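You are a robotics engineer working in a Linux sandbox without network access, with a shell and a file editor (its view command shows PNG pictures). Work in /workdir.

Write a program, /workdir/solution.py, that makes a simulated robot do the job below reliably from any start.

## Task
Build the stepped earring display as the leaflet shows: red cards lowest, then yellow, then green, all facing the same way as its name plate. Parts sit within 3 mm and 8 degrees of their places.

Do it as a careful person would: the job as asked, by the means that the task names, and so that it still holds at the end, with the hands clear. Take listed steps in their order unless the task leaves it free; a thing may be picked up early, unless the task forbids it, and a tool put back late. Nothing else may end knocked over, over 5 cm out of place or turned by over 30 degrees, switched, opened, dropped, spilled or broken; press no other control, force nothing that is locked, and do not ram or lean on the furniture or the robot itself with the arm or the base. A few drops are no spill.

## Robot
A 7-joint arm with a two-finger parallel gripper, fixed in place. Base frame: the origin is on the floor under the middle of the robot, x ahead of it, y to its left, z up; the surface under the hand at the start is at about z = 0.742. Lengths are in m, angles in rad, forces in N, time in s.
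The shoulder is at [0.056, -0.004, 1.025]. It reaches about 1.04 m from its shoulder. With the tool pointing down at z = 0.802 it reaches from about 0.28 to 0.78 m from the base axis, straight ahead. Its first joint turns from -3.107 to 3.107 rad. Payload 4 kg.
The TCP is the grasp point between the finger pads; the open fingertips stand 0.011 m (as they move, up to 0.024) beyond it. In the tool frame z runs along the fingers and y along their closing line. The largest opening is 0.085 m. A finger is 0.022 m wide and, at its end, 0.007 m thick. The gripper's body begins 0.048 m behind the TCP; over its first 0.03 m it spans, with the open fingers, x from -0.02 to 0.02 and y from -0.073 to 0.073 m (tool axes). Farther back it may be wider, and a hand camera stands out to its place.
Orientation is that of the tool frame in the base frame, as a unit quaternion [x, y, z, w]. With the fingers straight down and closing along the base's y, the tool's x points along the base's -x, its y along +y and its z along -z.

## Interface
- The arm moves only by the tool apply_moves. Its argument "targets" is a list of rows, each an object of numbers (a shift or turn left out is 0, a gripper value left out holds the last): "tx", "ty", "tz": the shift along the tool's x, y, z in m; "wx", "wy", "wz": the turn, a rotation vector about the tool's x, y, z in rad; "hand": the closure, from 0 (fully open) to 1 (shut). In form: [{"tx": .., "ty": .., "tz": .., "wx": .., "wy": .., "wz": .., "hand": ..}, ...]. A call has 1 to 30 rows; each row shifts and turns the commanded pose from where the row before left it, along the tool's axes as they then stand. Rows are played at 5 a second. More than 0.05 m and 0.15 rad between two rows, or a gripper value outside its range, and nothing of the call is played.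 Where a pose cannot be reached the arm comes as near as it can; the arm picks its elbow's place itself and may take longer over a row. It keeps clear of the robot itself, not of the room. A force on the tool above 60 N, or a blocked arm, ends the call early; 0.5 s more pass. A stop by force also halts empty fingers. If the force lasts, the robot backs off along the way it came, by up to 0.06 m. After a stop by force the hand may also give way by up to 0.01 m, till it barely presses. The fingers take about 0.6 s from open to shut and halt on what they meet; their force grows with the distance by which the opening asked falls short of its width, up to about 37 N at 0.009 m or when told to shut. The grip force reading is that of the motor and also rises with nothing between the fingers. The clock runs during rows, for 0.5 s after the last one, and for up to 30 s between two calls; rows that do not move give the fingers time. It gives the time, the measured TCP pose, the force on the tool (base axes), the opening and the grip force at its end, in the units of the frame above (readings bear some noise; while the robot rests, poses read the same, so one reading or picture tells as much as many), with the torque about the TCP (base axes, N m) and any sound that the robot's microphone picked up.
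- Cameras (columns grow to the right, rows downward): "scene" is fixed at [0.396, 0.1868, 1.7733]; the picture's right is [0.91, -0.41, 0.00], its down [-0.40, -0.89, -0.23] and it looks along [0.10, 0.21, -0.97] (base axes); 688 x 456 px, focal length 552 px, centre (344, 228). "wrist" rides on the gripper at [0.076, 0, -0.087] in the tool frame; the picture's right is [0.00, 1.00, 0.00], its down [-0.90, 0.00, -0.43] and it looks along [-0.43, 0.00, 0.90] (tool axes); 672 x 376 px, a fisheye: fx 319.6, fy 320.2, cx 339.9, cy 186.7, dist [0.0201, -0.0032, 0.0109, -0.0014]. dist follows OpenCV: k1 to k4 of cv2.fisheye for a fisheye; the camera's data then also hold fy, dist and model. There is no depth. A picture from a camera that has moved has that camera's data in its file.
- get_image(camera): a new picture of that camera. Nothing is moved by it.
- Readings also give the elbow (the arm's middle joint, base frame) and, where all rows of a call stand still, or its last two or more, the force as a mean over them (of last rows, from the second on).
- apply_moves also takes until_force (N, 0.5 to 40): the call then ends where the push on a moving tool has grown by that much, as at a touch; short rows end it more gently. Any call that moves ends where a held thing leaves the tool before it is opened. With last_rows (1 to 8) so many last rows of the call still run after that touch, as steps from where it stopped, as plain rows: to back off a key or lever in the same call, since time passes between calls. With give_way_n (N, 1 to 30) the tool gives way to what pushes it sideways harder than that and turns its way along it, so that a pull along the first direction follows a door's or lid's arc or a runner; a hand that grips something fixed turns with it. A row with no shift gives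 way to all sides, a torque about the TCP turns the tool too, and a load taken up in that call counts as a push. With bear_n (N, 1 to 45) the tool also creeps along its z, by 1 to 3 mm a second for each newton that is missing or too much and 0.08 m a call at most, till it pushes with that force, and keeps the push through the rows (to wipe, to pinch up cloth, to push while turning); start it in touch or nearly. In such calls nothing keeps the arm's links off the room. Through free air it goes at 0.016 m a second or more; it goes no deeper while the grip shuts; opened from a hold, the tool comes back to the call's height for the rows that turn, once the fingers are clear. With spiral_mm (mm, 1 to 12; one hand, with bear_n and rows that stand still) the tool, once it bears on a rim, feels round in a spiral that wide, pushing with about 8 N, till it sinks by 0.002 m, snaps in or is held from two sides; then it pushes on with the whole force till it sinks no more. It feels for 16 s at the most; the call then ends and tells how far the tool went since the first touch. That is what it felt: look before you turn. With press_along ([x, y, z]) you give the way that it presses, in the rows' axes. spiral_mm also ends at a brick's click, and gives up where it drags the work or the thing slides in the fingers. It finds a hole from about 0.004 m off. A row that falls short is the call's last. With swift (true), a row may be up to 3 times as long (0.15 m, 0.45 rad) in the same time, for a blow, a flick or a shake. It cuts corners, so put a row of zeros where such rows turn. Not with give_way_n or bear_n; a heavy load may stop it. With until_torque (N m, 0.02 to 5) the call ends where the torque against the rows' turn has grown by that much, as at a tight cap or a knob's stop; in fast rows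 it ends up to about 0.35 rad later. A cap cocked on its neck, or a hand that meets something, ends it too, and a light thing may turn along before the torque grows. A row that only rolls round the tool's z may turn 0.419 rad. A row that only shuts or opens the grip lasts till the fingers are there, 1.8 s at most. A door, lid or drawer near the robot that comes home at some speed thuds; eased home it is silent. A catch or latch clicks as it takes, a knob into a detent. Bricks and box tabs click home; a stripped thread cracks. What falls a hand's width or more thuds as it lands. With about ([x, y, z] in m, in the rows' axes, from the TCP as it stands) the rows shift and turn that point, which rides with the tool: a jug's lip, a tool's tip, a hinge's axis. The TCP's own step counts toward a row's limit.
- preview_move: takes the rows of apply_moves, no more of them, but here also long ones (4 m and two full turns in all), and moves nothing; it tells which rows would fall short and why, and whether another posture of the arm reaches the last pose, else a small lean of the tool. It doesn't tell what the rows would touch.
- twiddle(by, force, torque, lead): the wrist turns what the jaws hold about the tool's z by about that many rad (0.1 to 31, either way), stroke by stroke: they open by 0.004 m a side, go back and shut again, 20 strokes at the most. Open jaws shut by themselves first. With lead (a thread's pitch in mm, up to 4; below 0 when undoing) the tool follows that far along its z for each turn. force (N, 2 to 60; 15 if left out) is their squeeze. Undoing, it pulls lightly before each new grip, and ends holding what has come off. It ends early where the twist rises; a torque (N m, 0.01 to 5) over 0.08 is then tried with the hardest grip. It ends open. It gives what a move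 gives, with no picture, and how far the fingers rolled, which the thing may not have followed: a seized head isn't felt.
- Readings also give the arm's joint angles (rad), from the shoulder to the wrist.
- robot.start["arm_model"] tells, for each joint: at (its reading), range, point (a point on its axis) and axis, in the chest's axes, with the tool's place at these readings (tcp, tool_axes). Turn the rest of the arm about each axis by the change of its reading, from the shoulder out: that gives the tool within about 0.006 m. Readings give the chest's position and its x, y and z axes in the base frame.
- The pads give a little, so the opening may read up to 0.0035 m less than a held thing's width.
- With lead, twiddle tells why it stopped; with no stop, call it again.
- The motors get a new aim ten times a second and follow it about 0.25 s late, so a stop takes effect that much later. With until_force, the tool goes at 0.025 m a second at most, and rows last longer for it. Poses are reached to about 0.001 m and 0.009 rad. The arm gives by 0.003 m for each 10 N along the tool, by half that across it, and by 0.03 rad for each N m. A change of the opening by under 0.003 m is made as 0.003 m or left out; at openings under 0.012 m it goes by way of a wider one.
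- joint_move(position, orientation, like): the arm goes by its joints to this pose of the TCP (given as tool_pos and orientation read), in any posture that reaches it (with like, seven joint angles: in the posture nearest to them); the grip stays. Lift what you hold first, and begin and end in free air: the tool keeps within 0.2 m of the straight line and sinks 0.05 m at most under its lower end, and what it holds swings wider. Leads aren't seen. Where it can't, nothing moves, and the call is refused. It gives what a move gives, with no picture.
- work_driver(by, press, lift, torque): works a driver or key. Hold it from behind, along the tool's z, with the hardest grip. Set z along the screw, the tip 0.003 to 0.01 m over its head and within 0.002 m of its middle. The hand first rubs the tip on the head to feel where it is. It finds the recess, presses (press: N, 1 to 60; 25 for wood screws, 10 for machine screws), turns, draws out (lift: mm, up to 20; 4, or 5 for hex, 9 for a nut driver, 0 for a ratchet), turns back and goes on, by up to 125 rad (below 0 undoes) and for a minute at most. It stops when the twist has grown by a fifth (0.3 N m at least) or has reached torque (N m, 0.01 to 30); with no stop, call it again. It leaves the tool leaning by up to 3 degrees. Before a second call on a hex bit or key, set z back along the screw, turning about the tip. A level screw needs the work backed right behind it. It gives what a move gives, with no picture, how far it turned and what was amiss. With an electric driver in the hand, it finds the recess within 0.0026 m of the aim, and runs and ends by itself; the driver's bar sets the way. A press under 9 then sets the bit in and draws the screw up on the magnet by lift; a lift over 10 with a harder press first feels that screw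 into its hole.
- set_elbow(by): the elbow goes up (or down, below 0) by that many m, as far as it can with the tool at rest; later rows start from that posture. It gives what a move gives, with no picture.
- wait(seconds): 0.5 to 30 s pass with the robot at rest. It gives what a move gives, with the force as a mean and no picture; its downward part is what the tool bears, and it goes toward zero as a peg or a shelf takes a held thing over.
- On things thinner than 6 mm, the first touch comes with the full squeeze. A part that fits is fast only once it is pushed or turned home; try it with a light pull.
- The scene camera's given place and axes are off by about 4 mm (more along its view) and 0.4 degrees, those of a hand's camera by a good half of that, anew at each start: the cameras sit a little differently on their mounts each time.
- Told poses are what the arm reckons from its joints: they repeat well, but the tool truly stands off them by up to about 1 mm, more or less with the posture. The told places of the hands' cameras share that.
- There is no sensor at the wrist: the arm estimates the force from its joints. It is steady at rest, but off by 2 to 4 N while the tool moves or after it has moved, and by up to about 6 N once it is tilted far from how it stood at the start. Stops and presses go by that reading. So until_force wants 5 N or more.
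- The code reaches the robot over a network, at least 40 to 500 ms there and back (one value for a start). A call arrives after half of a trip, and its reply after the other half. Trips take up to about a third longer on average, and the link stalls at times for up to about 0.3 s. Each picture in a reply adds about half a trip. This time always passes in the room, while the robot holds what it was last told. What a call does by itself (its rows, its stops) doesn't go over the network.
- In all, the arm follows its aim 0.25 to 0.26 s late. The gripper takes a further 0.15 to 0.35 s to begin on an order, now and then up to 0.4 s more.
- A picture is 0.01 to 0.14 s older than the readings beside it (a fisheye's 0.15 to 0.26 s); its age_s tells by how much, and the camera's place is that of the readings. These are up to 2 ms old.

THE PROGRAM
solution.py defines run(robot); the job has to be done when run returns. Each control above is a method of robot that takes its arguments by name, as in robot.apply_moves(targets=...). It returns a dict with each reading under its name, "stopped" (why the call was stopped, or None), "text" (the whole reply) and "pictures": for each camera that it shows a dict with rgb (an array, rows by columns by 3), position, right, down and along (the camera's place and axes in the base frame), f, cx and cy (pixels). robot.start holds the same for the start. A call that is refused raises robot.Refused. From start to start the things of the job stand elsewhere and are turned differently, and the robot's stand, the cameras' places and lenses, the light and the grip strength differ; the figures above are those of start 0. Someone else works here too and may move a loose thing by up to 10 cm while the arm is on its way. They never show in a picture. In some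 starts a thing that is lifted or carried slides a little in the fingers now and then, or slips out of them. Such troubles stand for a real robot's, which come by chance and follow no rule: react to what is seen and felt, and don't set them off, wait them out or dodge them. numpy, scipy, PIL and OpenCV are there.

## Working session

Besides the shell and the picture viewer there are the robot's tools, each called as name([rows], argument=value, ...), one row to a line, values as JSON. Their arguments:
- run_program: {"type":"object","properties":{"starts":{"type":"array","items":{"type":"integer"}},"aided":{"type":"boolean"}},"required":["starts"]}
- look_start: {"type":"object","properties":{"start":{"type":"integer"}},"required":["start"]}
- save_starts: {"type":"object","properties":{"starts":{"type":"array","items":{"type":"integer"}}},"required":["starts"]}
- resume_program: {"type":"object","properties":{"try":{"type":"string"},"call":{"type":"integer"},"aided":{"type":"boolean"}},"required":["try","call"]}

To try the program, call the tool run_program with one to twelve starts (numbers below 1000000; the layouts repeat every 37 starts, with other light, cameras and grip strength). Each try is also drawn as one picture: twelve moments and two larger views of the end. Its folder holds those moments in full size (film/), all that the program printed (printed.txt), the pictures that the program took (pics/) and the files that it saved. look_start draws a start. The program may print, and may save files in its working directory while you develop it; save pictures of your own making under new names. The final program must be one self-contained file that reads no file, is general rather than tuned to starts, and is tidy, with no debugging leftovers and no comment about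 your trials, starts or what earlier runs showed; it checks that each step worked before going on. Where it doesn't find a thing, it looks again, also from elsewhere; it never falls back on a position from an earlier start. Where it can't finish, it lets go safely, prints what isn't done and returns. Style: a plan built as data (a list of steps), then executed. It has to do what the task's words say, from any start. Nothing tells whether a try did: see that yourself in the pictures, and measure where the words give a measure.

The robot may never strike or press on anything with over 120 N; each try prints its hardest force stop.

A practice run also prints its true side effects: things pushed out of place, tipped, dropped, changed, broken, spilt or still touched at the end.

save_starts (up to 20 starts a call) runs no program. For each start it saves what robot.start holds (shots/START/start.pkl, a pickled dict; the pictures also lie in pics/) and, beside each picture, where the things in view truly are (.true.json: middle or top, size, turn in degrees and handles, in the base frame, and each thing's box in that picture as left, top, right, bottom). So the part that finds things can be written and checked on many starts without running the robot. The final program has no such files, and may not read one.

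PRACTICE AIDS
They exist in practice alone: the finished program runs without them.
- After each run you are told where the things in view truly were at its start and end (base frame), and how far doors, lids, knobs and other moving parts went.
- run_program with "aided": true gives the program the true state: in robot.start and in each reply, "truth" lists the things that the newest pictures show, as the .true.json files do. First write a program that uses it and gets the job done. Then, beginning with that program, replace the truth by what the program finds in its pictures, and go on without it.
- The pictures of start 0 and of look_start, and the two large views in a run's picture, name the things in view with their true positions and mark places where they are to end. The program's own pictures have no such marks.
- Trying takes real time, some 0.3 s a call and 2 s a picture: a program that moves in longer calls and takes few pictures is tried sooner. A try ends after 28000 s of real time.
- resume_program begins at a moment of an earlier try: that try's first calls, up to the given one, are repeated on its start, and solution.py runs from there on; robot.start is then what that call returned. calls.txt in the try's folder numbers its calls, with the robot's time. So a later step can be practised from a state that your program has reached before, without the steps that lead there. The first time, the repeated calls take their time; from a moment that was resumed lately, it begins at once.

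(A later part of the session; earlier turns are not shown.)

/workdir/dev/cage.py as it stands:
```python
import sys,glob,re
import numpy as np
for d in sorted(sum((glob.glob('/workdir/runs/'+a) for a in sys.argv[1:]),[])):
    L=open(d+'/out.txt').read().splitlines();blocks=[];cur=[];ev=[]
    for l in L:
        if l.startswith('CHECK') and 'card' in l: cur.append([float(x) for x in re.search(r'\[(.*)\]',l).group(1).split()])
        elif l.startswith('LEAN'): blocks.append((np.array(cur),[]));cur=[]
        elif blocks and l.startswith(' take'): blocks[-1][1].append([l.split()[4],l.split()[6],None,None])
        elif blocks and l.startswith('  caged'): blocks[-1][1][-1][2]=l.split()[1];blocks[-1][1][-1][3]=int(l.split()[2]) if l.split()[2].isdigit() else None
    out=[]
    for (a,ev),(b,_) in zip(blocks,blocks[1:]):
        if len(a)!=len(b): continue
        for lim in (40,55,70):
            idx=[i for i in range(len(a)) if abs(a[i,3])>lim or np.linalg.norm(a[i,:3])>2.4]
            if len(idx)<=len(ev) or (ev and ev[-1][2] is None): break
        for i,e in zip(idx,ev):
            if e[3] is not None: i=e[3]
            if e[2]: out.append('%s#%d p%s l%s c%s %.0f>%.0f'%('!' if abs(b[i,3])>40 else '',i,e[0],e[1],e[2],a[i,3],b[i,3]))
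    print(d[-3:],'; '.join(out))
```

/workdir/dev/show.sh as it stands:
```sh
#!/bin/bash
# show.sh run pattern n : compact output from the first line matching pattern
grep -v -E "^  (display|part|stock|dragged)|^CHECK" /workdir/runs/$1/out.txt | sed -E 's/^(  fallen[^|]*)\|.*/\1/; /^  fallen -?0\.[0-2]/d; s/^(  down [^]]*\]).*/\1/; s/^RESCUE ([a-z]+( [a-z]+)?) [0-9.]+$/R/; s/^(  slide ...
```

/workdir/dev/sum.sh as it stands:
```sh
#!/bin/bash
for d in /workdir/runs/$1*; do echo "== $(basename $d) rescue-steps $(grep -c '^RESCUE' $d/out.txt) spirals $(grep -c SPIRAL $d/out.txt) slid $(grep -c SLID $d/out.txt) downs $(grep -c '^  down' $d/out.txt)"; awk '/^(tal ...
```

resume_program(try="043_start118", call=273)

```text
start 118: the program ran to its end; ended at 686 s after 49 calls; force stops 0; side effects: none; picture: runs/044_start118/film.png
truly, at the start (base frame, m): display base middle [0.519, 0.367, 0.757], turned -56.0 degrees; short post middle [0.659, 0.256, 0.764], turned 125.0 degrees; short post middle [0.737, 0.13, 0.764], turned 142.0 degrees; tall post middle [0.617, 0.009, 0.779], turned -16.0 degrees; tall post middle [0.502, 0.029, 0.779], turned 0.0 degrees; card rail middle [0.318, 0.252, 0.75], turned -47.0 degrees; card rail middle [0.396, 0.261, 0.75], turned -56.0 degrees; card rail middle [0.479, 0.221, 0.75], turned -55.0 degrees; red earring card middle [0.321, 0.532, 0.777], turned -56.0 degrees; red earring card middle [0.263, 0.402, 0.777], turned -56.0 degrees; red earring card middle [0.413, 0.501, 0.777], turned -56.0 degrees; yellow earring card middle [0.221, 0.465, 0.777], turned -56.0 degrees; yellow earring card middle [0.363, 0.468, 0.777], turned -56.0 degrees; yellow earring card middle [0.421, 0.598,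 0.777], turned -56.0 degrees; green earring card middle [0.271, 0.498, 0.777], turned -56.0 degrees; green earring card middle [0.371, 0.565, 0.777], turned -56.0 degrees
truly, at the end (base frame, m): display base middle [0.519, 0.367, 0.757], turned -56.0 degrees; short post middle [0.461, 0.454, 0.78], turned 143.0 degrees; short post middle [0.577, 0.279, 0.78], turned 146.0 degrees; tall post middle [0.622, 0.31, 0.795], turned -72.0 degrees; tall post middle [0.507, 0.484, 0.795], turned -57.0 degrees; card rail middle [0.564, 0.397, 0.826], turned 123.0 degrees; card rail middle [0.519, 0.366, 0.796], turned -56.0 degrees; card rail middle [0.473, 0.336, 0.766], turned -57.0 degrees; red earring card middle [0.321, 0.532, 0.777], turned -56.0 degrees; red earring card middle [0.263, 0.402, 0.777], turned -56.0 degrees; red earring card middle [0.413, 0.501, 0.777], turned -56.0 degrees; yellow earring card middle [0.221, 0.465, 0.777], turned -56.0 degrees; yellow earring card middle [0.363, 0.468, 0.777], turned -56.0 degrees; yellow earring card middle [0.421, 0.598, 0.777], turned -56.0 degrees; green earring card middle [0.566, 0.399, 0.853], turned -57.0 degrees; green earring card middle [0.601, 0.346, 0.853], turned -57.0 degrees
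cpu 24 pics 18
```

resume_program(try="043_start128", call=451)

```text
start 128: the program ran to its end; ended at 1112 s after 53 calls; force stops 0; side effects: none; picture: runs/045_start128/film.png
truly, at the start (base frame, m): display base middle [0.415, 0.48, 0.757], turned -40.0 degrees; short post middle [0.473, 0.199, 0.764], turned 57.0 degrees; short post middle [0.58, 0.281, 0.764], turned -128.0 degrees; tall post middle [0.68, 0.352, 0.779], turned -175.0 degrees; tall post middle [0.438, 0.124, 0.779], turned 7.0 degrees; card rail middle [0.247, 0.278, 0.75], turned -41.0 degrees; card rail middle [0.286, 0.328, 0.75], turned -42.0 degrees; card rail middle [0.374, 0.346, 0.75], turned -37.0 degrees; red earring card middle [0.142, 0.557, 0.777], turned -37.0 degrees; red earring card middle [0.129, 0.416, 0.777], turned -37.0 degrees; red earring card middle [0.239, 0.559, 0.777], turned -37.0 degrees; yellow earring card middle [0.069, 0.462, 0.777], turned -37.0 degrees; yellow earring card middle [0.202, 0.511, 0.777], turned -37.0 degrees; yellow earring card middle [0.214, 0.652, 0.777], turned -37.0 degrees; green earring card middle [0.105, 0.509, 0.777], turned -37.0 degrees; green earring card middle [0.178, 0.605, 0.777], turned -37.0 degrees
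truly, at the end (base frame, m): display base middle [0.415, 0.48, 0.757], turned -40.0 degrees; short post middle [0.335, 0.547, 0.78], turned 123.0 degrees; short post middle [0.496, 0.412, 0.78], turned 148.0 degrees; tall post middle [0.531, 0.455, 0.795], turned 11.0 degrees; tall post middle [0.369, 0.589, 0.795], turned -33.0 degrees; card rail middle [0.45, 0.522, 0.826], turned 140.0 degrees; card rail middle [0.415, 0.48, 0.796], turned 140.0 degrees; card rail middle [0.38, 0.438, 0.766], turned 140.0 degrees; red earring card middle [0.332, 0.478, 0.793], turned -40.0 degrees; red earring card middle [0.38, 0.437, 0.793], turned -40.0 degrees; red earring card middle [0.426, 0.398, 0.793], turned -40.0 degrees; yellow earring card middle [0.463, 0.44, 0.823], turned -40.0 degrees; yellow earring card middle [0.368, 0.52, 0.823], turned -41.0 degrees; yellow earring card middle [0.416, 0.48, 0.823], turned -40.0 degrees; green earring card middle [0.401, 0.562, 0.853], turned -40.0 degrees; green earring card middle [0.45, 0.521, 0.853], turned -40.0 degrees
cpu 12 pics 15
```

```bash
cd /workdir && dev/show.sh 044_start118; dev/sum.sh 04[45] 1; python dev/cage.py '045*'
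```

```text
R fallen 0.76 z46 [-0.01 0.16 0.99]; found 12 [484.1 450.6 787.7]; direct 5.9 side 3.7; shut 2.4 [-1.9, 0.3, 1.2]; down [-0.2 0.2 0.2 -1. 1.9 -9.4]; PLACED 17 [ 0.4 2.1 -0.2 -102. 0.7 -3.8] 0.76 0.73;
Not done []
== 044_start118 rescue-steps 1 spirals 0 slid 0 downs 1
     Not done []
== 045_start128 rescue-steps 0 spirals 0 slid 0 downs 0
   LEAN 5 12 3 1 1 6 116 105 115 | off 1.2 0.8 0.5 0.3 0.8 0.6 2.6 2.6 2.2
   LEAN 4 11 5 2 1 4 6 3 1 | off 1.3 0.7 0.4 0.2 0.7 0.6 0.8 0.7 0.9
   LEAN 4 11 6 2 2 4 3 4 2 | off 1.3 0.8 0.5 0.2 0.7 0.6 0.8 0.7 1.0
   3 LEAN 4 11 6 2 2 4 3 4 2 | off 1.3 0.8 0.5 0.2 0.7 0.6 0.8 0.7 1.0 Not done []
128 #6 p0 l0.1 c2.3 -116>-6; #7 p0 l0.1 c2.3 -106>3; #8 p-0 l0.1 c2.3 -116>-0
```

```bash
cd /workdir && ./build.sh && wc -l src/*.py dev/trace.py solution.py && cat build.sh && ls
```

```text
    31 src/00_head.py
   175 src/10_geometry.py
   136 src/20_parts.py
   229 src/30_vision.py
   222 src/40_search.py
   130 src/45_fallen.py
   157 src/50_arm.py
   203 src/60_bench.py
   150 src/70_grasp.py
   129 src/75_slide.py
   556 src/80_builder.py
    54 src/90_plan.py
    41 dev/trace.py
  2213 solution.py
  4426 total
#!/bin/sh
cd /workdir && cat src/*.py dev/trace.py > solution.py && python -c "import solution" && rm -rf __pycache__
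build.sh
dev
pics
runs
shots
solution.py
src
src_v17
src_v24
src_v42
start0
```

```bash
cd /workdir && cat src/00_head.py src/10_geometry.py src/20_parts.py src/90_plan.py
```

```text
"""Builds the stepped earring display.

The job is the list PLAN at the end of this file. Every part is found in pictures, measured by
fitting its outline to them, carried to its seat, lowered until it touches and then checked.
Lengths are in metres, angles in radians, and poses are 4 x 4 transforms.
"""

import itertools
from collections import namedtuple
from functools import cached_property, lru_cache

import cv2
import numpy as np
from scipy import ndimage
from scipy.sparse import csr_matrix
from scipy.sparse.csgraph import dijkstra
from scipy.spatial.transform import Rotation


class Trouble(Exception):
    """A step did not work out; it may be tried again."""


class Dropped(Trouble):
    """The part has left the fingers."""


class FellShort(Trouble):
    """The arm has not reached the pose asked for."""


# ---------------------------------------------------------------- geometry

UP = np.array([0.0, 0.0, 1.0])
AXES = np.eye(3)


def unit(v):
    v = np.asarray(v, float)
    return v / (np.linalg.norm(v, axis=-1, keepdims=True) + 1e-12)


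def pose(p=(0, 0, 0), rotation=AXES):
    """A 4 x 4 transform from a position and a rotation matrix or rotation vector."""
    rotation = np.asarray(rotation, float)
    T = np.eye(4)
    T[:3, :3] = rotation if rotation.ndim == 2 else cv2.Rodrigues(rotation)[0]
    T[:3, 3] = p
    return T


def shift(x=0.0, y=0.0, z=0.0):
    return pose((x, y, z))


def turn(x=0.0, y=0.0, z=0.0):
    return pose(rotation=(x, y, z))


def inverse(T):
    return np.linalg.inv(T)


def apply(T, points):
    return np.asarray(points, float) @ T[:3, :3].T + T[:3, 3]


def moved(T, by=(0, 0, 0), spin=(0, 0, 0)):
    """T shifted, and turned about its own origin, along the axes of the frame it is given in."""
    return pose(T[:3, 3] + by, pose(rotation=spin)[:3, :3] @ T[:3, :3])


def raised(T, height):
    return moved(T, height * UP)


def leant(T, angle, pivot):
    """T leaning about a line along its x at the height pivot."""
    return T @ shift(z=pivot) @ turn(x=angle) @ shift(z=-pivot)


def difference(T, S):
    """The shift and the rotation vector with which moved() takes S to T."""
    return T[:3, 3] - S[:3, 3], Rotation.from_matrix(T[:3, :3] @ S[:3, :3].T).as_rotvec()


def distance(T, S):
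    return float(np.linalg.norm(T[:3, 3] - S[:3, 3]))


def heading(T):
    return float(np.arctan2(T[1, 0], T[0, 0]))


def tilt(T):
    return float(np.arccos(np.clip(T[2, 2], -1, 1)))


def levelled(T):
    return pose(T[:3, 3], (0, 0, heading(T)))


def wrap(angle):
    return (angle + np.pi) % (2 * np.pi) - np.pi


def edge_rows(points, along, inward, dark):
    """Edge samples as rows: point, tangent, inward direction, 1 where the inside is darker."""
    rows = np.empty((len(points), 10))
    rows[:, 0:3], rows[:, 3:6], rows[:, 6:9], rows[:, 9] = points, along, inward, dark
    return rows


def line(a, b, inward, spacing, dark=0):
    count = max(2.0, np.linalg.norm(b - a) / spacing)
    s = np.linspace(0.6 / count, 1 - 0.6 / count, max(4, int(count)))[:, None]
    return edge_rows(a + s * (b - a), unit(b - a), inward, dark)


def circle(centre, radius, spacing, dark=0):
    count = max(12, int(round(2 * np.pi * radius / spacing)))
    angle = np.arange(count) * 2 * np.pi / count
    out = np.column_stack([np.cos(angle), np.sin(angle), np.zeros(count)])
    return edge_rows(centre + radius * out, np.cross(UP, out), -out, dark)


class Box:
    def __init__(self, low, high, spacing=0.004):
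        self.low, self.high, self.spacing = np.array(low, float), np.array(high, float), spacing

    def edges(self, eye):
        rows = []
        ends = (self.low, self.high)
        faces = (eye < self.low, eye > self.high)
        for i, j, k in ((0, 1, 2), (1, 2, 0), (2, 0, 1)):
            for s, t in itertools.product((0, 1), repeat=2):
                if faces[s][j] or faces[t][k]:
                    a = self.low.copy()
                    a[j], a[k] = ends[s][j], ends[t][k]
                    b = a.copy()
                    b[i] = self.high[i]
                    rows.append(line(a, b, (1 - 2 * s) * AXES[j] + (1 - 2 * t) * AXES[k], self.spacing))
        return rows

    def hides(self, eye, points, grow):
        ray = points - eye + 1e-12
        a, b = (self.low - grow - eye) / ray, (self.high + grow - eye) / ray
        enter, leave = np.minimum(a, b).max(1), np.maximum(a, b).min(1)
        return (enter < leave) & (enter < 1) & (leave > 0)

    def gap(self, points):
        """Distance of points from the solid, below zero inside it."""
        d = np.maximum(self.low - points, points - self.high)
        return np.linalg.norm(np.maximum(d, 0), axis=1) + np.minimum(d.max(1), 0)

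    def skin(self, spacing):
        ticks = [np.linspace(a, b, max(2, int(np.ceil((b - a) / spacing)) + 1))
                 for a, b in zip(self.low, self.high)]
        points = np.stack(np.meshgrid(*ticks), -1).reshape(-1, 3)
        return points[self.gap(points) > -1e-9]


class Cylinder:
    """Stands along z on the point foot; its upper rim may be chamfered."""

    def __init__(self, foot, radius, height, chamfer=0.0, spacing=0.0015):
        self.foot, self.radius, self.height = np.array(foot, float), radius, height
        self.chamfer, self.spacing = chamfer, spacing

    def edges(self, eye):
        to_eye = eye - self.foot
        far = max(np.hypot(*to_eye[:2]), 1.001 * self.radius)
        shoulder = (self.height - self.chamfer) * UP
        rows = []
        for centre, radius, open_end in (
                (self.foot, self.radius, to_eye[2] < 0),
                (self.foot + self.height * UP, self.radius - self.chamfer, to_eye[2] > self.height)):
            rim = circle(centre, radius, self.spacing)
            rows.append(rim if open_end else rim[-rim[:, 6:9] @ to_eye > radius])
        for side in (-1, 1):
            angle = np.arctan2(to_eye[1], to_eye[0]) + side * np.arccos(self.radius / far)
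            out = np.array([np.cos(angle), np.sin(angle), 0])
            start = self.foot + self.radius * out
            rows.append(line(start, start + shoulder, -out, self.spacing))
        return rows

    def hides(self, eye, points, grow):
        ray, start = points - eye + 1e-12, eye - self.foot
        a, b = (ray[:, :2] ** 2).sum(1), ray[:, :2] @ start[:2]
        root = np.sqrt(np.maximum(b * b - a * (start[:2] @ start[:2] - (self.radius + grow) ** 2), 0))
        low, high = (-grow - start[2]) / ray[:, 2], (self.height + grow - start[2]) / ray[:, 2]
        enter = np.maximum((-b - root) / a, np.minimum(low, high))
        leave = np.minimum((-b + root) / a, np.maximum(low, high))
        return (enter < leave) & (enter < 1) & (leave > 0)

    def gap(self, points):
        q = points - self.foot
        d = np.column_stack([np.hypot(q[:, 0], q[:, 1]) - self.radius,
                             np.maximum(-q[:, 2], q[:, 2] - self.height)])
        return np.linalg.norm(np.maximum(d, 0), axis=1) + np.minimum(d.max(1), 0)

    def skin(self, spacing):
        heights = np.linspace(0, self.height, int(np.ceil(self.height / spacing)) + 1)
        return np.vstack([circle(self.foot + z * UP, self.radius, spacing)[:, :3] for z in heights])


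# ---------------------------------------------------------------- the parts
# A part's origin is the middle of its underside. Its front, if it has one, looks along -y.

BOARD = 0.016             # thickness of the base and of a rail
PIN = 0.014               # height of the pins on the base and on the posts
PIN_X = 0.105
ROW_PITCH = 0.055
RISE = 0.030              # from one row to the next
SLOT_PITCH = 0.062
SLOT_DEPTH = 0.011
SLOT_FLOOR = BOARD - SLOT_DEPTH
POST_RADIUS = 0.0108
CARD_HEIGHT = 0.060
BAND = 0.016              # the coloured strip at the top of a card's front
COLOURS = ("red", "yellow", "green")

# marks: (edge samples, normal of the face that bears them); width: what the jaws span;
# depth: how far the part sinks from its first touch until it is home
Shape = namedtuple("Shape", "family solids marks height width depth")


def pin(x, y, z):
    return Cylinder((x, y, z), 0.0038, PIN, chamfer=0.0008)


def base_shape():
    pins = [pin(side * PIN_X, row * ROW_PITCH, BOARD) for side in (-1, 1) for row in (-1, 0, 1)]
    return Shape("base", [Box((-0.125, -0.08, 0), (0.125, 0.08, BOARD))] + pins, [], BOARD, 0.16, 0)


def post_shape(height):
    solids = [Cylinder((0, 0, 0), POST_RADIUS, height), pin(0, 0, height)]
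    return Shape("post", solids, [], height, 0.022, PIN)


def rail_shape():
    rows = [circle(np.array([side * PIN_X, 0, BOARD]), 0.00445, 0.0015, dark=1) for side in (-1, 1)]
    for slot, side in itertools.product((-1, 0, 1), (-1, 1)):
        flank = np.array([slot * SLOT_PITCH, side * 0.00175, BOARD])
        end = np.array([slot * SLOT_PITCH + side * 0.0228, 0, BOARD])
        rows.append(line(flank - 0.021 * AXES[0], flank + 0.021 * AXES[0], -side * AXES[1], 0.003, dark=1))
        rows.append(line(end - 0.0007 * AXES[1], end + 0.0007 * AXES[1], -side * AXES[0], 0.0004, dark=1))
    body = Box((-0.12, -0.013, 0), (0.12, 0.013, BOARD))
    return Shape("rail", [body], [(np.vstack(rows), UP)], BOARD, 0.026, PIN)


def card_shape():
    body = Box((-0.022, -0.0012, 0), (0.022, 0.0012, CARD_HEIGHT), spacing=0.0015)
    middle = np.array([0, -0.0012, CARD_HEIGHT - BAND])
    border = line(middle - 0.02 * AXES[0], middle + 0.02 * AXES[0], UP, 0.003, dark=1)
    return Shape("card", [body], [(border, -AXES[1])], CARD_HEIGHT, 0.0024, SLOT_DEPTH)


def table_edge_shape():
    return Shape("edge", [], [(line(-0.12 * AXES[0], 0.12 * AXES[0], AXES[1], 0.004), UP)], 0, 0, 0)


SHAPES = {"base": base_shape(), "rail": rail_shape(), "table edge": table_edge_shape(),
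          "short post": post_shape(RISE), "tall post": post_shape(2 * RISE),
          **{f"{colour} card": card_shape() for colour in COLOURS}}
KIT = {"rail": 3, "short post": 2, "tall post": 2, **{f"{colour} card": 3 for colour in COLOURS}}
SLOT_WALLS = Box((-0.03, -0.013, -0.005), (0.03, 0.013, SLOT_DEPTH))


class Part:
    def __init__(self, kind, at, slotted=False):
        self.kind, self.shape, self.pose = kind, SHAPES[kind], at
        self.slotted = slotted      # a card whose foot is hidden in a slot

    @property
    def middle(self):
        return apply(self.pose, self.shape.height / 2 * UP)

    @property
    def skin(self):
        return apply(self.pose, skin(self.kind))

    @property
    def solids(self):
        return self.shape.solids + [SLOT_WALLS] * self.slotted

    def edges(self, eye):
        """The edge samples that face the eye, in the robot's frame."""
        eye = apply(inverse(self.pose), eye)
        rows = [r for solid in self.shape.solids for r in solid.edges(eye)]
        rows += [r[unit(eye - r[:, :3]) @ normal > 0.12] for r, normal in self.shape.marks]
        rows = np.vstack(rows)
        rows[:, :9] = (rows[:, :9].reshape(-1, 3) @ self.pose[:3, :3].T).reshape(-1, 9)
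        rows[:, :3] += self.pose[:3, 3]
        return rows

    def hides(self, eye, points, grow):
        back = inverse(self.pose)
        eye, points = apply(back, eye), apply(back, points)
        return np.any([solid.hides(eye, points, grow) for solid in self.solids], axis=0)

    def gap(self, points):
        points = apply(inverse(self.pose), points)
        return min(float(solid.gap(points).min()) for solid in self.solids)


@lru_cache(maxsize=None)
def skin(kind):
    """Points on a part's surface, in its own frame."""
    return np.vstack([solid.skin(0.008) for solid in SHAPES[kind].solids])


# ---------------------------------------------------------------- the hand

WIDEST = 0.085


def fingertip(opening):
    """How far the fingertips stand beyond the TCP; the fingers swing on 57.5 mm links."""
    return float(np.sqrt(0.0575 ** 2 - (opening / 2 - 0.0057) ** 2)) - 0.033


def finger_boxes(opening):
    inner, tip = opening / 2, fingertip(opening)
    layers = ((0.011, inner + 0.0075, tip - 0.039, tip),
              (0.008, inner + 0.015, tip - 0.040, tip - 0.007),
              (0.014, inner + 0.022, tip - 0.046, tip - 0.038),
              (0.018, inner + 0.034, tip - 0.058, tip - 0.044),
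              (0.020, min(inner + 0.048, 0.075), tip - 0.074, tip - 0.056),
              (0.020, min(inner + 0.062, 0.075), -0.1, tip - 0.072))
    return [Box(*np.sort([(-x, side * inner, back), (x, side * outer, front)], axis=0))
            for side in (-1, 1) for x, outer, back, front in layers]


@lru_cache(maxsize=None)
def hand_skin(opening):
    """Points on the fingers, the hand's camera and the body up to the wrist, in the tool's frame."""
    bulk = (Cylinder((0, 0, -0.34), 0.045, 0.275), Box((0.05, -0.022, -0.13), (0.1, 0.022, -0.075)))
    return np.vstack([box.skin(0.008) for box in finger_boxes(opening)] + [solid.skin(0.02) for solid in bulk])


# ---------------------------------------------------------------- the plan

PASSES = 3                # how often the plan is gone through at most

Step = namedtuple("Step", "name action arguments")


def fitting(kind, where, x, row, z):
    """The step that fits one part; rows are counted from the name plate: 0, 1, 2."""
    return Step(f"fit the {where} {kind}", Builder.fit_part, (kind, (x, (row - 1) * ROW_PITCH, BOARD + z)))


PLAN = [
    Step("find the parts", Builder.survey, ()),
    *[fitting(kind, where, x, row, 0)
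      for kind, row in (("tall post", 2), ("short post", 1))
      for where, x in (("left", -PIN_X), ("right", PIN_X))],
    fitting("rail", "front", 0, 0, 0),
    Step("draw the display within easy reach", Builder.draw_nearer, ()),
    fitting("rail", "middle", 0, 1, RISE),
    fitting("rail", "back", 0, 2, 2 * RISE),
    *[fitting(kind, where, x, row, row * RISE + SLOT_FLOOR)
      for kind, row in (("green card", 2), ("yellow card", 1), ("red card", 0))
      for where, x in (("left", -SLOT_PITCH), ("middle", 0), ("right", SLOT_PITCH))],
    Step("set the cards upright", Builder.straighten, ()),
    Step("check the display", Builder.check, ()),
]


def execute(builder, plan):
    """Carries out what is still open of a plan. Gives the steps that have failed, with the reasons."""
    failed = []
    for step in plan:
        try:
            if failed:
                builder.rise()
            step.action(builder, *step.arguments)
        except Trouble as trouble:
            builder.note(trouble)
            failed.append(f"{step.name} ({trouble})")
            if not builder.bench.top:
                return [*failed, "all further steps"]
    return failed


def run(robot):
    builder = Builder(robot)
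    for _ in range(PASSES):
        failed = execute(builder, PLAN)
        if not failed:
            print("The display is built.")
            return
        execute(builder, [Step("let go and draw back", Builder.withdraw, ())] * 2)
    print("Not done:", *failed, sep="\n  ")
```

```bash
cd /workdir && sed -n 1,420p src/80_builder.py
```

```text
# ---------------------------------------------------------------- handling

TRAVEL = 0.165            # the empty hand crosses the table at this height
TOUCH = 8.0               # N
SEATING_TOUCH = 7.0
HOME = 0.004              # a part that stops lower than this over its seat is in
TOLERANCE = 0.003
ATTEMPTS = 6
LONGEST_PULL = 0.043      # the display is never drawn farther than this

# The tries at seating a part: how far aside it is aimed along the seat's x and y, whether it is
# felt in by a spiral, and whether its place in the fingers is measured anew after a miss.
Trial = namedtuple("Trial", "x y spiral then_sound", defaults=(0, 0, False, False))
PIN_TRIALS = (Trial(), Trial(), Trial(spiral=True), Trial(spiral=True), Trial(spiral=True))
CARD_TRIALS = (Trial(), Trial(), Trial(x=0.0009), Trial(x=-0.0009), Trial(y=0.0006), Trial(y=-0.0006, then_sound=True),
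               Trial(x=0.0018), Trial(x=-0.0018), Trial(spiral=True, then_sound=True), Trial(spiral=True))


def mm(values):  # DEBUG
    return np.round(np.asarray(values) * 1000, 1)  # DEBUG


def rel(T, S):  # DEBUG
    return mm(np.concatenate(difference(inverse(S) @ T, np.eye(4))))  # DEBUG


class Builder:
    """Carries out the steps of the plan."""

    def __init__(self, robot):
        self.bench = Bench(robot)
        self.arm = self.bench.arm
        self.fitted = {}            # the parts of the display by their places
        self.pulled = False

    def survey(self):
        if not self.bench.top:
            self.bench.survey()
        print("mount", rel(self.bench.mount, np.eye(4)), "table %.4f" % self.bench.table, len(self.bench.loose))  # DEBUG

    # moving about

    def headroom(self, tool):
        """How far the tool has to rise from a pose to pass over things; a load is kept low."""
        bench = self.bench
        points = apply(tool, hand_skin(0.0))
        if not bench.held:
            return bench.table + TRAVEL - points[:, 2].min()
        points = np.vstack([points[::7], apply(tool @ bench.held.pose, skin(bench.held.kind))])
        floor = bench.table + np.where(np.minimum(bench.top.from_things(points), bench.top.from_holder(points)) < 0.01, 0.08, 0.02)
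        for part in bench.others():
            top = apply(part.pose, skin(part.kind))[:, 2].max()
            level = np.column_stack([points[:, :2], np.full(len(points), part.middle[2])])
            near = part.shape.solids[0].gap(apply(inverse(part.pose), level)) < 0.045
            floor[near] = np.maximum(floor[near], top)
        return float((floor + 0.018 - points[:, 2]).max())

    def travel(self, goal, **how):
        """Goes up, across and down to goal, or as near to it as the arm reaches."""
        arm = self.arm
        across = [arm.aim, *arm.arc(arm.aim, goal)]
        heights = np.array([T[2, 3] + max(0.0, self.headroom(T)) for T in across])
        heights = np.minimum(np.maximum.accumulate(heights), np.maximum.accumulate(heights[::-1])[::-1])
        across = [raised(T, z - T[2, 3]) for T, z in zip(across, ndimage.maximum_filter1d(heights, 3))]
        up, down = ([raised(T, height) for height in np.arange(0, high[2, 3] - T[2, 3] - 0.001, 0.035)]
                    for T, high in ((arm.aim, across[0]), (goal, across[-1])))
        over, down = ([arm.within_reach(T) for T in path] for path in (up[1:] + across, down[::-1]))
        if not (self.bench.held and down):
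            arm.follow(over + down, rest=2, **how)
        elif arm.follow(over, **how) or arm.follow(down, step=0.01, rest=2, touch=12.0):
            raise Trouble("the part has met something on its way down")

    def high_view(self, tool, target, **how):
        """A picture of a target from travelling height, with the tool turned as given."""
        over = pose(target, tool[:3, :3]) @ shift(x=-0.055, z=-0.09)
        self.travel(over @ shift(z=max(0.0, self.headroom(over)) / min(over[2, 2], -0.5)), **how)
        return self.bench.snap()

    def close_view(self, tool, **how):
        self.travel(tool, **how)
        return self.bench.snap()

    def rise(self):
        """Lifts the hand clear of everything; where its wrist is at a stop, it is turned upright on the way."""
        arm, top = self.arm, self.bench.table + 0.26
        try:
            arm.follow([arm.within_reach(raised(arm.aim, by)) for by in np.arange(0.01, top - arm.aim[2, 3], 0.02)], rest=1)
        except FellShort:
            place = (*arm.aim[:2, 3], top)
            arm.swing(tool_pose(place, arm.bearing(place) + 0.7 * arm.roll(arm.aim)))
        if not self.bench.held:
            arm.set_opening(WIDEST)

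    # the display

    def bearers(self, kind, place):
        """The posts or the rail on which a part is to sit."""
        family = {"rail": "post", "card": "rail"}.get(SHAPES[kind].family)
        return [part for part in self.bench.built if part.shape.family == family
                and abs(apply(inverse(self.bench.base.pose), part.middle)[1] - place[1]) < 0.01]

    def seat(self, kind, place):
        """The pose in which a part sits at its place, going by the parts that bear it."""
        base, bearers = self.bench.base, self.bearers(kind, place)
        if not bearers:
            return base.pose @ shift(*place)
        if kind == "rail":
            ends = [post.middle for post in bearers]
        else:
            ends = apply(bearers[0].pose, [(-PIN_X, 0, 0), (PIN_X, 0, 0)])
        left, right = sorted(apply(inverse(base.pose), ends), key=lambda end: end[0])
        line_of_row = pose((*(left + right)[:2] / 2, place[2]), (0, 0, np.arctan2(*(right - left)[1::-1])))
        return base.pose @ line_of_row @ shift(x=place[0])

    def follow_display(self, views):
        """Measures where the display stands now."""
        bench = self.bench
        before = bench.base.pose
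        fit(views, [bench.built], LEVEL, bench.loose)
        print("  display", rel(bench.base.pose, before), "%.2f" % agreement(views, bench.built, bench.loose))  # DEBUG
        if agreement(views[-1:], bench.built, bench.loose) < 0.35:
            carry(bench.built, before)
            raise Trouble("the display is not where it was")

    def follow_part(self, views, part):
        """Measures where a part stands now."""
        if part in self.bench.built:
            return self.follow_display(views)
        others = self.bench.others(part)
        before = part.pose  # DEBUG
        fit(views, [[part]], SLIDING if part.slotted or len(views) == 1 else LEVEL, others)
        print("  part", views[-1].index, rel(part.pose, before), "%.2f" % agreement(views[-1:], [part], others))  # DEBUG
        if agreement(views[-1:], [part], others) < 0.3:
            raise Trouble(f"the {part.kind} is not where it was")

    def follow_held(self, view):
        """Measures how the part lies in the fingers, down which it may have slid.

        A card shows only edge-on; how far it has slid is found by touch.
        """
        held, part = self.bench.held, view.held
        if self.arm.opening < 0.0007:
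            raise Dropped(f"the {held.kind} has slipped out of the fingers")
        if held.shape.family == "card":
            return
        before, scores = part.pose, []
        slides = np.arange(0, 0.012 if held.kind == "rail" else 0.045, 0.0007)
        for slide in slides:
            part.pose = raised(before, -slide)
            scores.append(agreement([view], [part]))
        print("  slide", mm(slides[np.argmax(scores)]), "%.2f %.2f" % (scores[0], max(scores)), end="")  # DEBUG
        part.pose = raised(before, -slides[np.argmax(scores)] * (max(scores) > max(scores[0] + 0.15, 0.2)))
        fit([view], [[part]], IN_HAND, radius=3)
        print("  held", view.index, rel(part.pose, before), "%.2f" % agreement([view], [part]), mm(self.arm.opening), "SLID" * (distance(part.pose, before) > 0.001))  # DEBUG
        held.pose = inverse(view.tool) @ part.pose

    # taking a part

    def approach(self, part, grasp):
        """Brings the open fingers round a part. Gives its pose as the grasp sees it."""
        arm = self.arm
        hold, stance = inverse(grasp.origin) @ grasp.pick, inverse(part.pose) @ grasp.origin
        print(" take cost %.1f pitch %.0f lean %.1f %.1f" % (grasp.cost, np.degrees(np.arcsin(hold[2, 0])), np.degrees(tilt(grasp.origin)), np.degrees(tilt(grasp.seat))))  # DEBUG
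        views = [self.high_view(grasp.pick, part.middle, opening=0.06)]
        self.follow_part(views, part)
        above = skin(part.kind)[:, 2].max() + 0.012 - apply(hold, hand_skin(0.0))[:, 2].min()
        views.append(self.close_view(part.pose @ stance @ shift(z=above) @ hold))
        self.follow_part(views, part)
        origin = part.pose @ stance
        arm.follow([arm.within_reach(origin @ shift(z=above) @ hold)], rest=2, opening=grasp.opening)
        if arm.follow([origin @ shift(z=0.02) @ hold, origin @ hold], step=0.005, touch=TOUCH):
            raise Trouble(f"the fingers have met something beside the {part.kind}")
        return origin

    def reach_for(self, part, grasp):
        """Brings the open fingers round a fallen part, along their own direction."""
        self.travel(grasp.pick @ shift(z=-0.035), opening=grasp.opening)
        if self.arm.follow([grasp.pick @ shift(z=-0.025), grasp.pick], step=0.004, touch=TOUCH):
            self.arm.go(self.arm.aim @ shift(z=-0.03), step=0.01)
            raise Trouble(f"the fingers have met something beside the {part.kind}")
        return grasp.origin

    def grip(self, part, grasp):
        """Shuts the fingers on a part. Gives its pose in the tool's frame."""
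        arm = self.arm
        origin = self.reach_for(part, grasp) if part in self.bench.lost else self.approach(part, grasp)
        arm.set_opening(0)
        print("  shut", mm(arm.opening), arm.reading["ft_force"])  # DEBUG
        if abs(arm.opening - part.shape.width) > min(0.004, 0.7 * part.shape.width):
            self.let_go(-arm.tool[:3, 2])
            raise Trouble(f"the fingers have missed the {part.kind}")
        return pose(apply(inverse(arm.tool), origin[:3, 3]) * [1, 0, 1], (inverse(grasp.pick) @ grasp.origin)[:3, :3])

    def take(self, part, grasp):
        bench, arm = self.bench, self.arm
        bench.held = Part(part.kind, self.grip(part, grasp))
        (bench.lost if part in bench.lost else bench.loose).remove(part)
        across = grasp.pick[:3, 1]
        arm.shift_by(0.02 * unit(UP - 0.9 * across[2] * across), step=0.005, rest=2)
        self.follow_held(bench.snap())

    def let_go(self, axis):
        """Opens the fingers and draws them off along an axis."""
        arm = self.arm
        self.bench.lose_held()
        arm.set_opening(arm.opening + LET_GO)
        arm.follow([arm.within_reach(moved(arm.aim, height * axis)) for height in (0.02, 0.05)], step=0.01, rest=2)

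    # a part that has fallen

    def set_down(self):
        """Puts the held part on a free spot of the table."""
        tool = plan_set_down(self.bench)
        print("  set down", mm(tool[:3, 3]), tool[2, :3], (tool @ self.bench.held.pose)[2, :3])  # DEBUG
        self.travel(raised(tool, 0.03))
        self.arm.go(raised(tool, -0.008), step=0.002, touch=5.0)
        print("  touched", mm(self.arm.tool[2, 3] - tool[2, 3]))  # DEBUG
        self.let_go(-tool[:3, 2])
        self.rise()

    def measure_at_edge(self, views, card):
        """Measures a card that lies flat on the table, and the table's edge beside it."""
        top, others = self.bench.top, self.bench.others()
        half, normal = shift(z=CARD_HEIGHT / 2), card.pose[:3, 1] * np.sign(card.pose[2, 1])
        lying = moved(card.pose @ half, (self.bench.table + 0.0012 - card.middle[2]) * UP, np.cross(normal, UP))
        card.pose = lying @ inverse(half)
        fit(views, [[card]], LYING, others, radius=2)
        edge = Part("table edge", top.edge @ shift(x=BERTH))
        views = [view for view in views if top.inland(view.eye) > 0]
        fit(views, [[edge]], ACROSS, [card], radius=8)
        print("  edge", len(views), rel(edge.pose, top.edge @ shift(x=BERTH)), agreement(views, [edge], [card]))  # DEBUG
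        if agreement(views, [edge], [card]) < 0.3:
            raise Trouble("the table's edge cannot be made out")
        top.edge = edge.pose @ shift(x=-BERTH)

    def bear_down(self, tool):
        """Lowers the fingertips to about a pose, until they bear lightly on something. Tells whether they do."""
        arm = self.arm
        for _ in range(3):
            if not arm.go(raised(tool, -0.008), step=0.0015, touch=5.0):
                return False
            at_touch = arm.reading["ft_force"][2]
            print("  touched", mm(arm.tool[2, 3] - tool[2, 3]), at_touch, end="")  # DEBUG
            arm.shift_by(-0.002 * UP, rest=1)
            print(" F", arm.reading["ft_force"][2])  # DEBUG
            if arm.reading["ft_force"][2] > at_touch + 1:
                break
        return True

    def slide(self, card, stroke, stalls):
        """Slides a lying card, the fingertips either on it or behind it."""
        arm, slide = self.arm, plan_slide(self.bench, card, stroke, stalls)
        self.travel(raised(slide.tool, card.skin[:, 2].max() - card.middle[2] + 0.012), opening=slide.opening)
        if not slide.opening and arm.go(raised(slide.tool, -0.006), step=0.0015, touch=5.0):
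            arm.shift_by(0.0008 * UP, rest=1)
        if not slide.opening or self.bear_down(slide.tool):
            start = arm.aim
            arm.follow(swept(start, card, slide.stroke), step=0.005, touch=12.0 if slide.opening else TOUCH)
            print("  slid", mm(distance(arm.aim, start)), "stopped" * bool(arm.reading["stopped"]))  # DEBUG
            card.pose = arm.aim @ inverse(start) @ card.pose
        arm.shift_by(0.012 * UP, step=0.003)
        self.rise()

    def band_is_outward(self, card, grasp):
        """Looks from below at the end of a card that stands out over the edge, face down."""
        self.travel(raised(grasp.pick @ shift(z=-0.04), -0.07), opening=0.0)
        view = self.bench.snap()
        print("  below", view.index, band_share([view], card, []))  # DEBUG
        return band_share([view], card, []) > 0.3

    def work_to_edge(self, card, views, seat, stalls):
        """One step on a lying card's way to the table's edge, where it is taken."""
        top = self.bench.top
        along, inland, _ = apply(inverse(top.edge), card.middle)
        askew = abs(wrap(place_at_edge(top, 0, 0)[2] - place_of(card)[2]))
        if abs(along - BERTH) > 0.04 or inland > 0.09 or askew > 0.6:
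            return self.slide(card, plan_stroke(self.bench, card, place_at_edge(top, BERTH, -0.025)), stalls)
        self.measure_at_edge(views, card)
        stroke = wrap(place_at_edge(top, along, OVERHANG) - place_of(card))
        print("  at edge", mm(0.03 - top.inland(card.middle)), mm(stroke))  # DEBUG
        if top.inland(card.middle) > CARD_HEIGHT / 2 - OVERHANG + 0.003 or askew > 0.1:
            return self.slide(card, stroke, stalls)
        grasp = plan_grasp(self.bench, card, seat)
        print("  grasp %.1f" % grasp.cost)  # DEBUG
        if grasp.cost == np.inf:
            raise Trouble("the hand cannot get at the table's edge")
        if card.pose[2, 1] < 0 or self.band_is_outward(card, grasp):
            return self.take(card, grasp)
        card.pose = turned_over(card)[2].pose
        self.rise()

    def recover(self, part, seat):
        """Works on a fallen part until it stands among the others or is held ready for its seat."""
        bench, family = self.bench, part.shape.family
        self.rise()
        trail = []
        while len(trail) < 16:
            print("RESCUE", part.kind, self.arm.reading["t"])  # DEBUG
            views = bench.seek(part, [points.mean(0) for points in trail[-1:]])
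            stalls = sum(np.abs(part.skin - earlier).max() < 0.008 for earlier in trail)
            trail.append(part.skin)
            if family != "card" and tilt(part.pose) < 0.15 and part.pose[2, 3] < bench.table + 0.005:
                bench.lost.remove(part)
                bench.loose.append(Part(part.kind, raised(levelled(part.pose), bench.table - part.pose[2, 3])))
                return fit_standing(views, bench.loose[-1], bench.others(bench.loose[-1]))
            direct, sideways = plan_grasp(bench, part, seat), plan_side_grasp(bench, part)
            print("  direct %.1f side %.1f" % (direct.cost, sideways.cost))  # DEBUG
            if (direct.cost < np.inf and direct.pick[2, 2] < -0.4
                    and crowding(bench, direct.pick, direct.opening, bench.others()) < BLOCKED):
                self.take(part, direct)
            elif sideways.cost < 2.3 * BLOCKED:
                self.take(part, sideways)
                self.set_down()
                part = bench.lost[-1]
            elif family == "card" and stalls < 4:
                self.work_to_edge(part, views, seat, stalls)
            else:
                break
            if bench.held:
                return
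        raise Trouble(f"the fallen {part.kind} cannot be picked up")

    # seating it

    def height_over(self, seat):
        arm = self.arm  # DEBUG
        print("  down", rel(arm.tool @ self.bench.held.pose, seat), arm.reading["ft_force"], arm.reading["moment"])  # DEBUG
        return (inverse(seat) @ self.arm.tool @ self.bench.held.pose)[2, 3]

    def press_home(self, seat, spiral):
        """Lowers the held part into its seat until it touches. Tells how high over it that is."""
        arm, held = self.arm, self.bench.held
        axis, depth = seat[:3, 2], held.shape.depth
        home = pose(arm.tool[:3, 3] + difference(seat, arm.tool @ held.pose)[0], arm.aim[:3, :3])
        heights = [depth + 0.007, depth + 0.005, *np.arange(depth + 0.0035, -0.008, -0.0012)]
        arm.follow([moved(home, height * axis) for height in heights], step=0.004, touch=SEATING_TOUCH)
        height = self.height_over(seat)
        if spiral and HOME < height < depth + HOME:
            arm.feel_in(-axis)
            height = self.height_over(seat)
        return height

    def sound(self, seat):
        """Sets the held card on the rail in front of its slot, to find how far it has slid."""
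        arm, held = self.arm, self.bench.held
        start = arm.aim
        beside = moved(start, -0.006 * seat[:3, 1])
        if arm.follow([beside, raised(beside, -0.03)], step=0.002, touch=TOUCH):
            slide = (arm.tool @ held.pose)[2, 3] - seat[2, 3] - SLOT_DEPTH
            print("  SLID by touch", mm(slide))  # DEBUG
            held.pose, start = held.pose @ shift(z=-slide), raised(start, slide)
        arm.follow([raised(arm.aim, 0.01), arm.within_reach(start)], step=0.005, rest=2)

    def put(self, kind, place):
        bench, arm, held = self.bench, self.arm, self.bench.held
        seat, is_card = self.seat(kind, place), held.shape.family == "card"
        option = best_option(bench, held.shape, seat, inverse(held.pose), (LET_GO,), bench.others())
        if option.tool is None:
            raise Trouble(f"the seat of the {kind} is out of reach")
        stance = inverse(seat) @ option.frame
        hover = stance @ shift(z=held.shape.depth + (0.016 if is_card else 0.01))
        view = self.high_view(option.tool, seat[:3, 3])
        self.follow_held(view)
        self.follow_display([view])
        self.travel(self.seat(kind, place) @ hover @ inverse(held.pose))
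        for trial in CARD_TRIALS if is_card else PIN_TRIALS:
            view = bench.snap()
            self.follow_held(view)
            self.follow_display([view])
            if is_card:
                fit([view], [self.bearers(kind, place)], IN_SEAT, bench.others(), radius=2)
            seat = self.seat(kind, place)
            height = self.press_home(seat @ shift(trial.x, trial.y) @ stance, trial.spiral)
            if height < HOME:
                return self.let_go((seat @ stance)[:3, 2])
            arm.follow([arm.within_reach(seat @ hover @ shift(z=z) @ inverse(held.pose)) for z in (-0.008, 0.008, 0)],
                       step=0.005, rest=2)
            if is_card and (trial.then_sound or height > SLOT_DEPTH + 0.003):
                self.sound(seat)
        raise Trouble(f"the {kind} does not go into its seat")

    def confirm(self, kind, place, views):
        """Whether a part of this kind is in its seat; if so it joins the display."""
        bench = self.bench
        fit(views, [bench.built], LEVEL, bench.loose)
        part = Part(kind, self.seat(kind, place), slotted=SHAPES[kind].family == "card")
        if part.slotted:
            fit(views, [self.bearers(kind, place)], IN_SEAT, [part, *bench.others()], radius=2)
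            part.pose = self.seat(kind, place)
            fit_in_slot(views, part, bench.others())
        else:
            fit(views, [[part]], IN_SEAT, bench.others(), radius=3)
        nominal = bench.base.pose @ shift(*place)  # DEBUG
        print(" PLACED", views[-1].index, rel(part.pose @ shift(z=part.shape.height / 2), nominal @ shift(z=part.shape.height / 2)), "%.2f %.2f" % (agreement(views, [part], bench.others()), agreement(views[-1:], [part], bench.others())))  # DEBUG
        if agreement(views, [part], bench.others()) < 0.35:
            return False
        bench.built.append(part)
        bench.forget_found()
        self.fitted[place] = part
        return True

    def fetch(self, kind, seat, fallen_first):
        """Takes a part for a seat. Of the rails it is the one nearest to the base, to make room there."""
        bench = self.bench
        if bench.strays(kind) and (fallen_first or not any(part.kind == kind for part in bench.loose)):
            self.recover(bench.strays(kind)[-1], seat)
        if not bench.held:
            plans = [(part, plan_grasp(bench, part, seat)) for part in bench.loose if part.kind == kind]
            plans = [(part, grasp) for part, grasp in plans if grasp.cost < np.inf]
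            if not plans:
                raise Trouble(f"no {kind} is found within reach")
            self.take(*min(plans, key=lambda plan: plan[1].cost + 150 * bench.base.gap([plan[0].middle]) * (kind == "rail")))

    def is_seated(self, kind, place):
        """Looks at a part that has just been let go, from close by and from above."""
        seat = self.seat(kind, place)
        aside = -0.055 * np.sign(seat[:3, 1] @ self.arm.outward(seat[:3, 3])) * (SHAPES[kind].family == "card")
        views = [self.bench.snap(), self.high_view(self.arm.aim, apply(seat, (0, aside, 0)), opening=0.06)]
        return self.confirm(kind, place, views)
```

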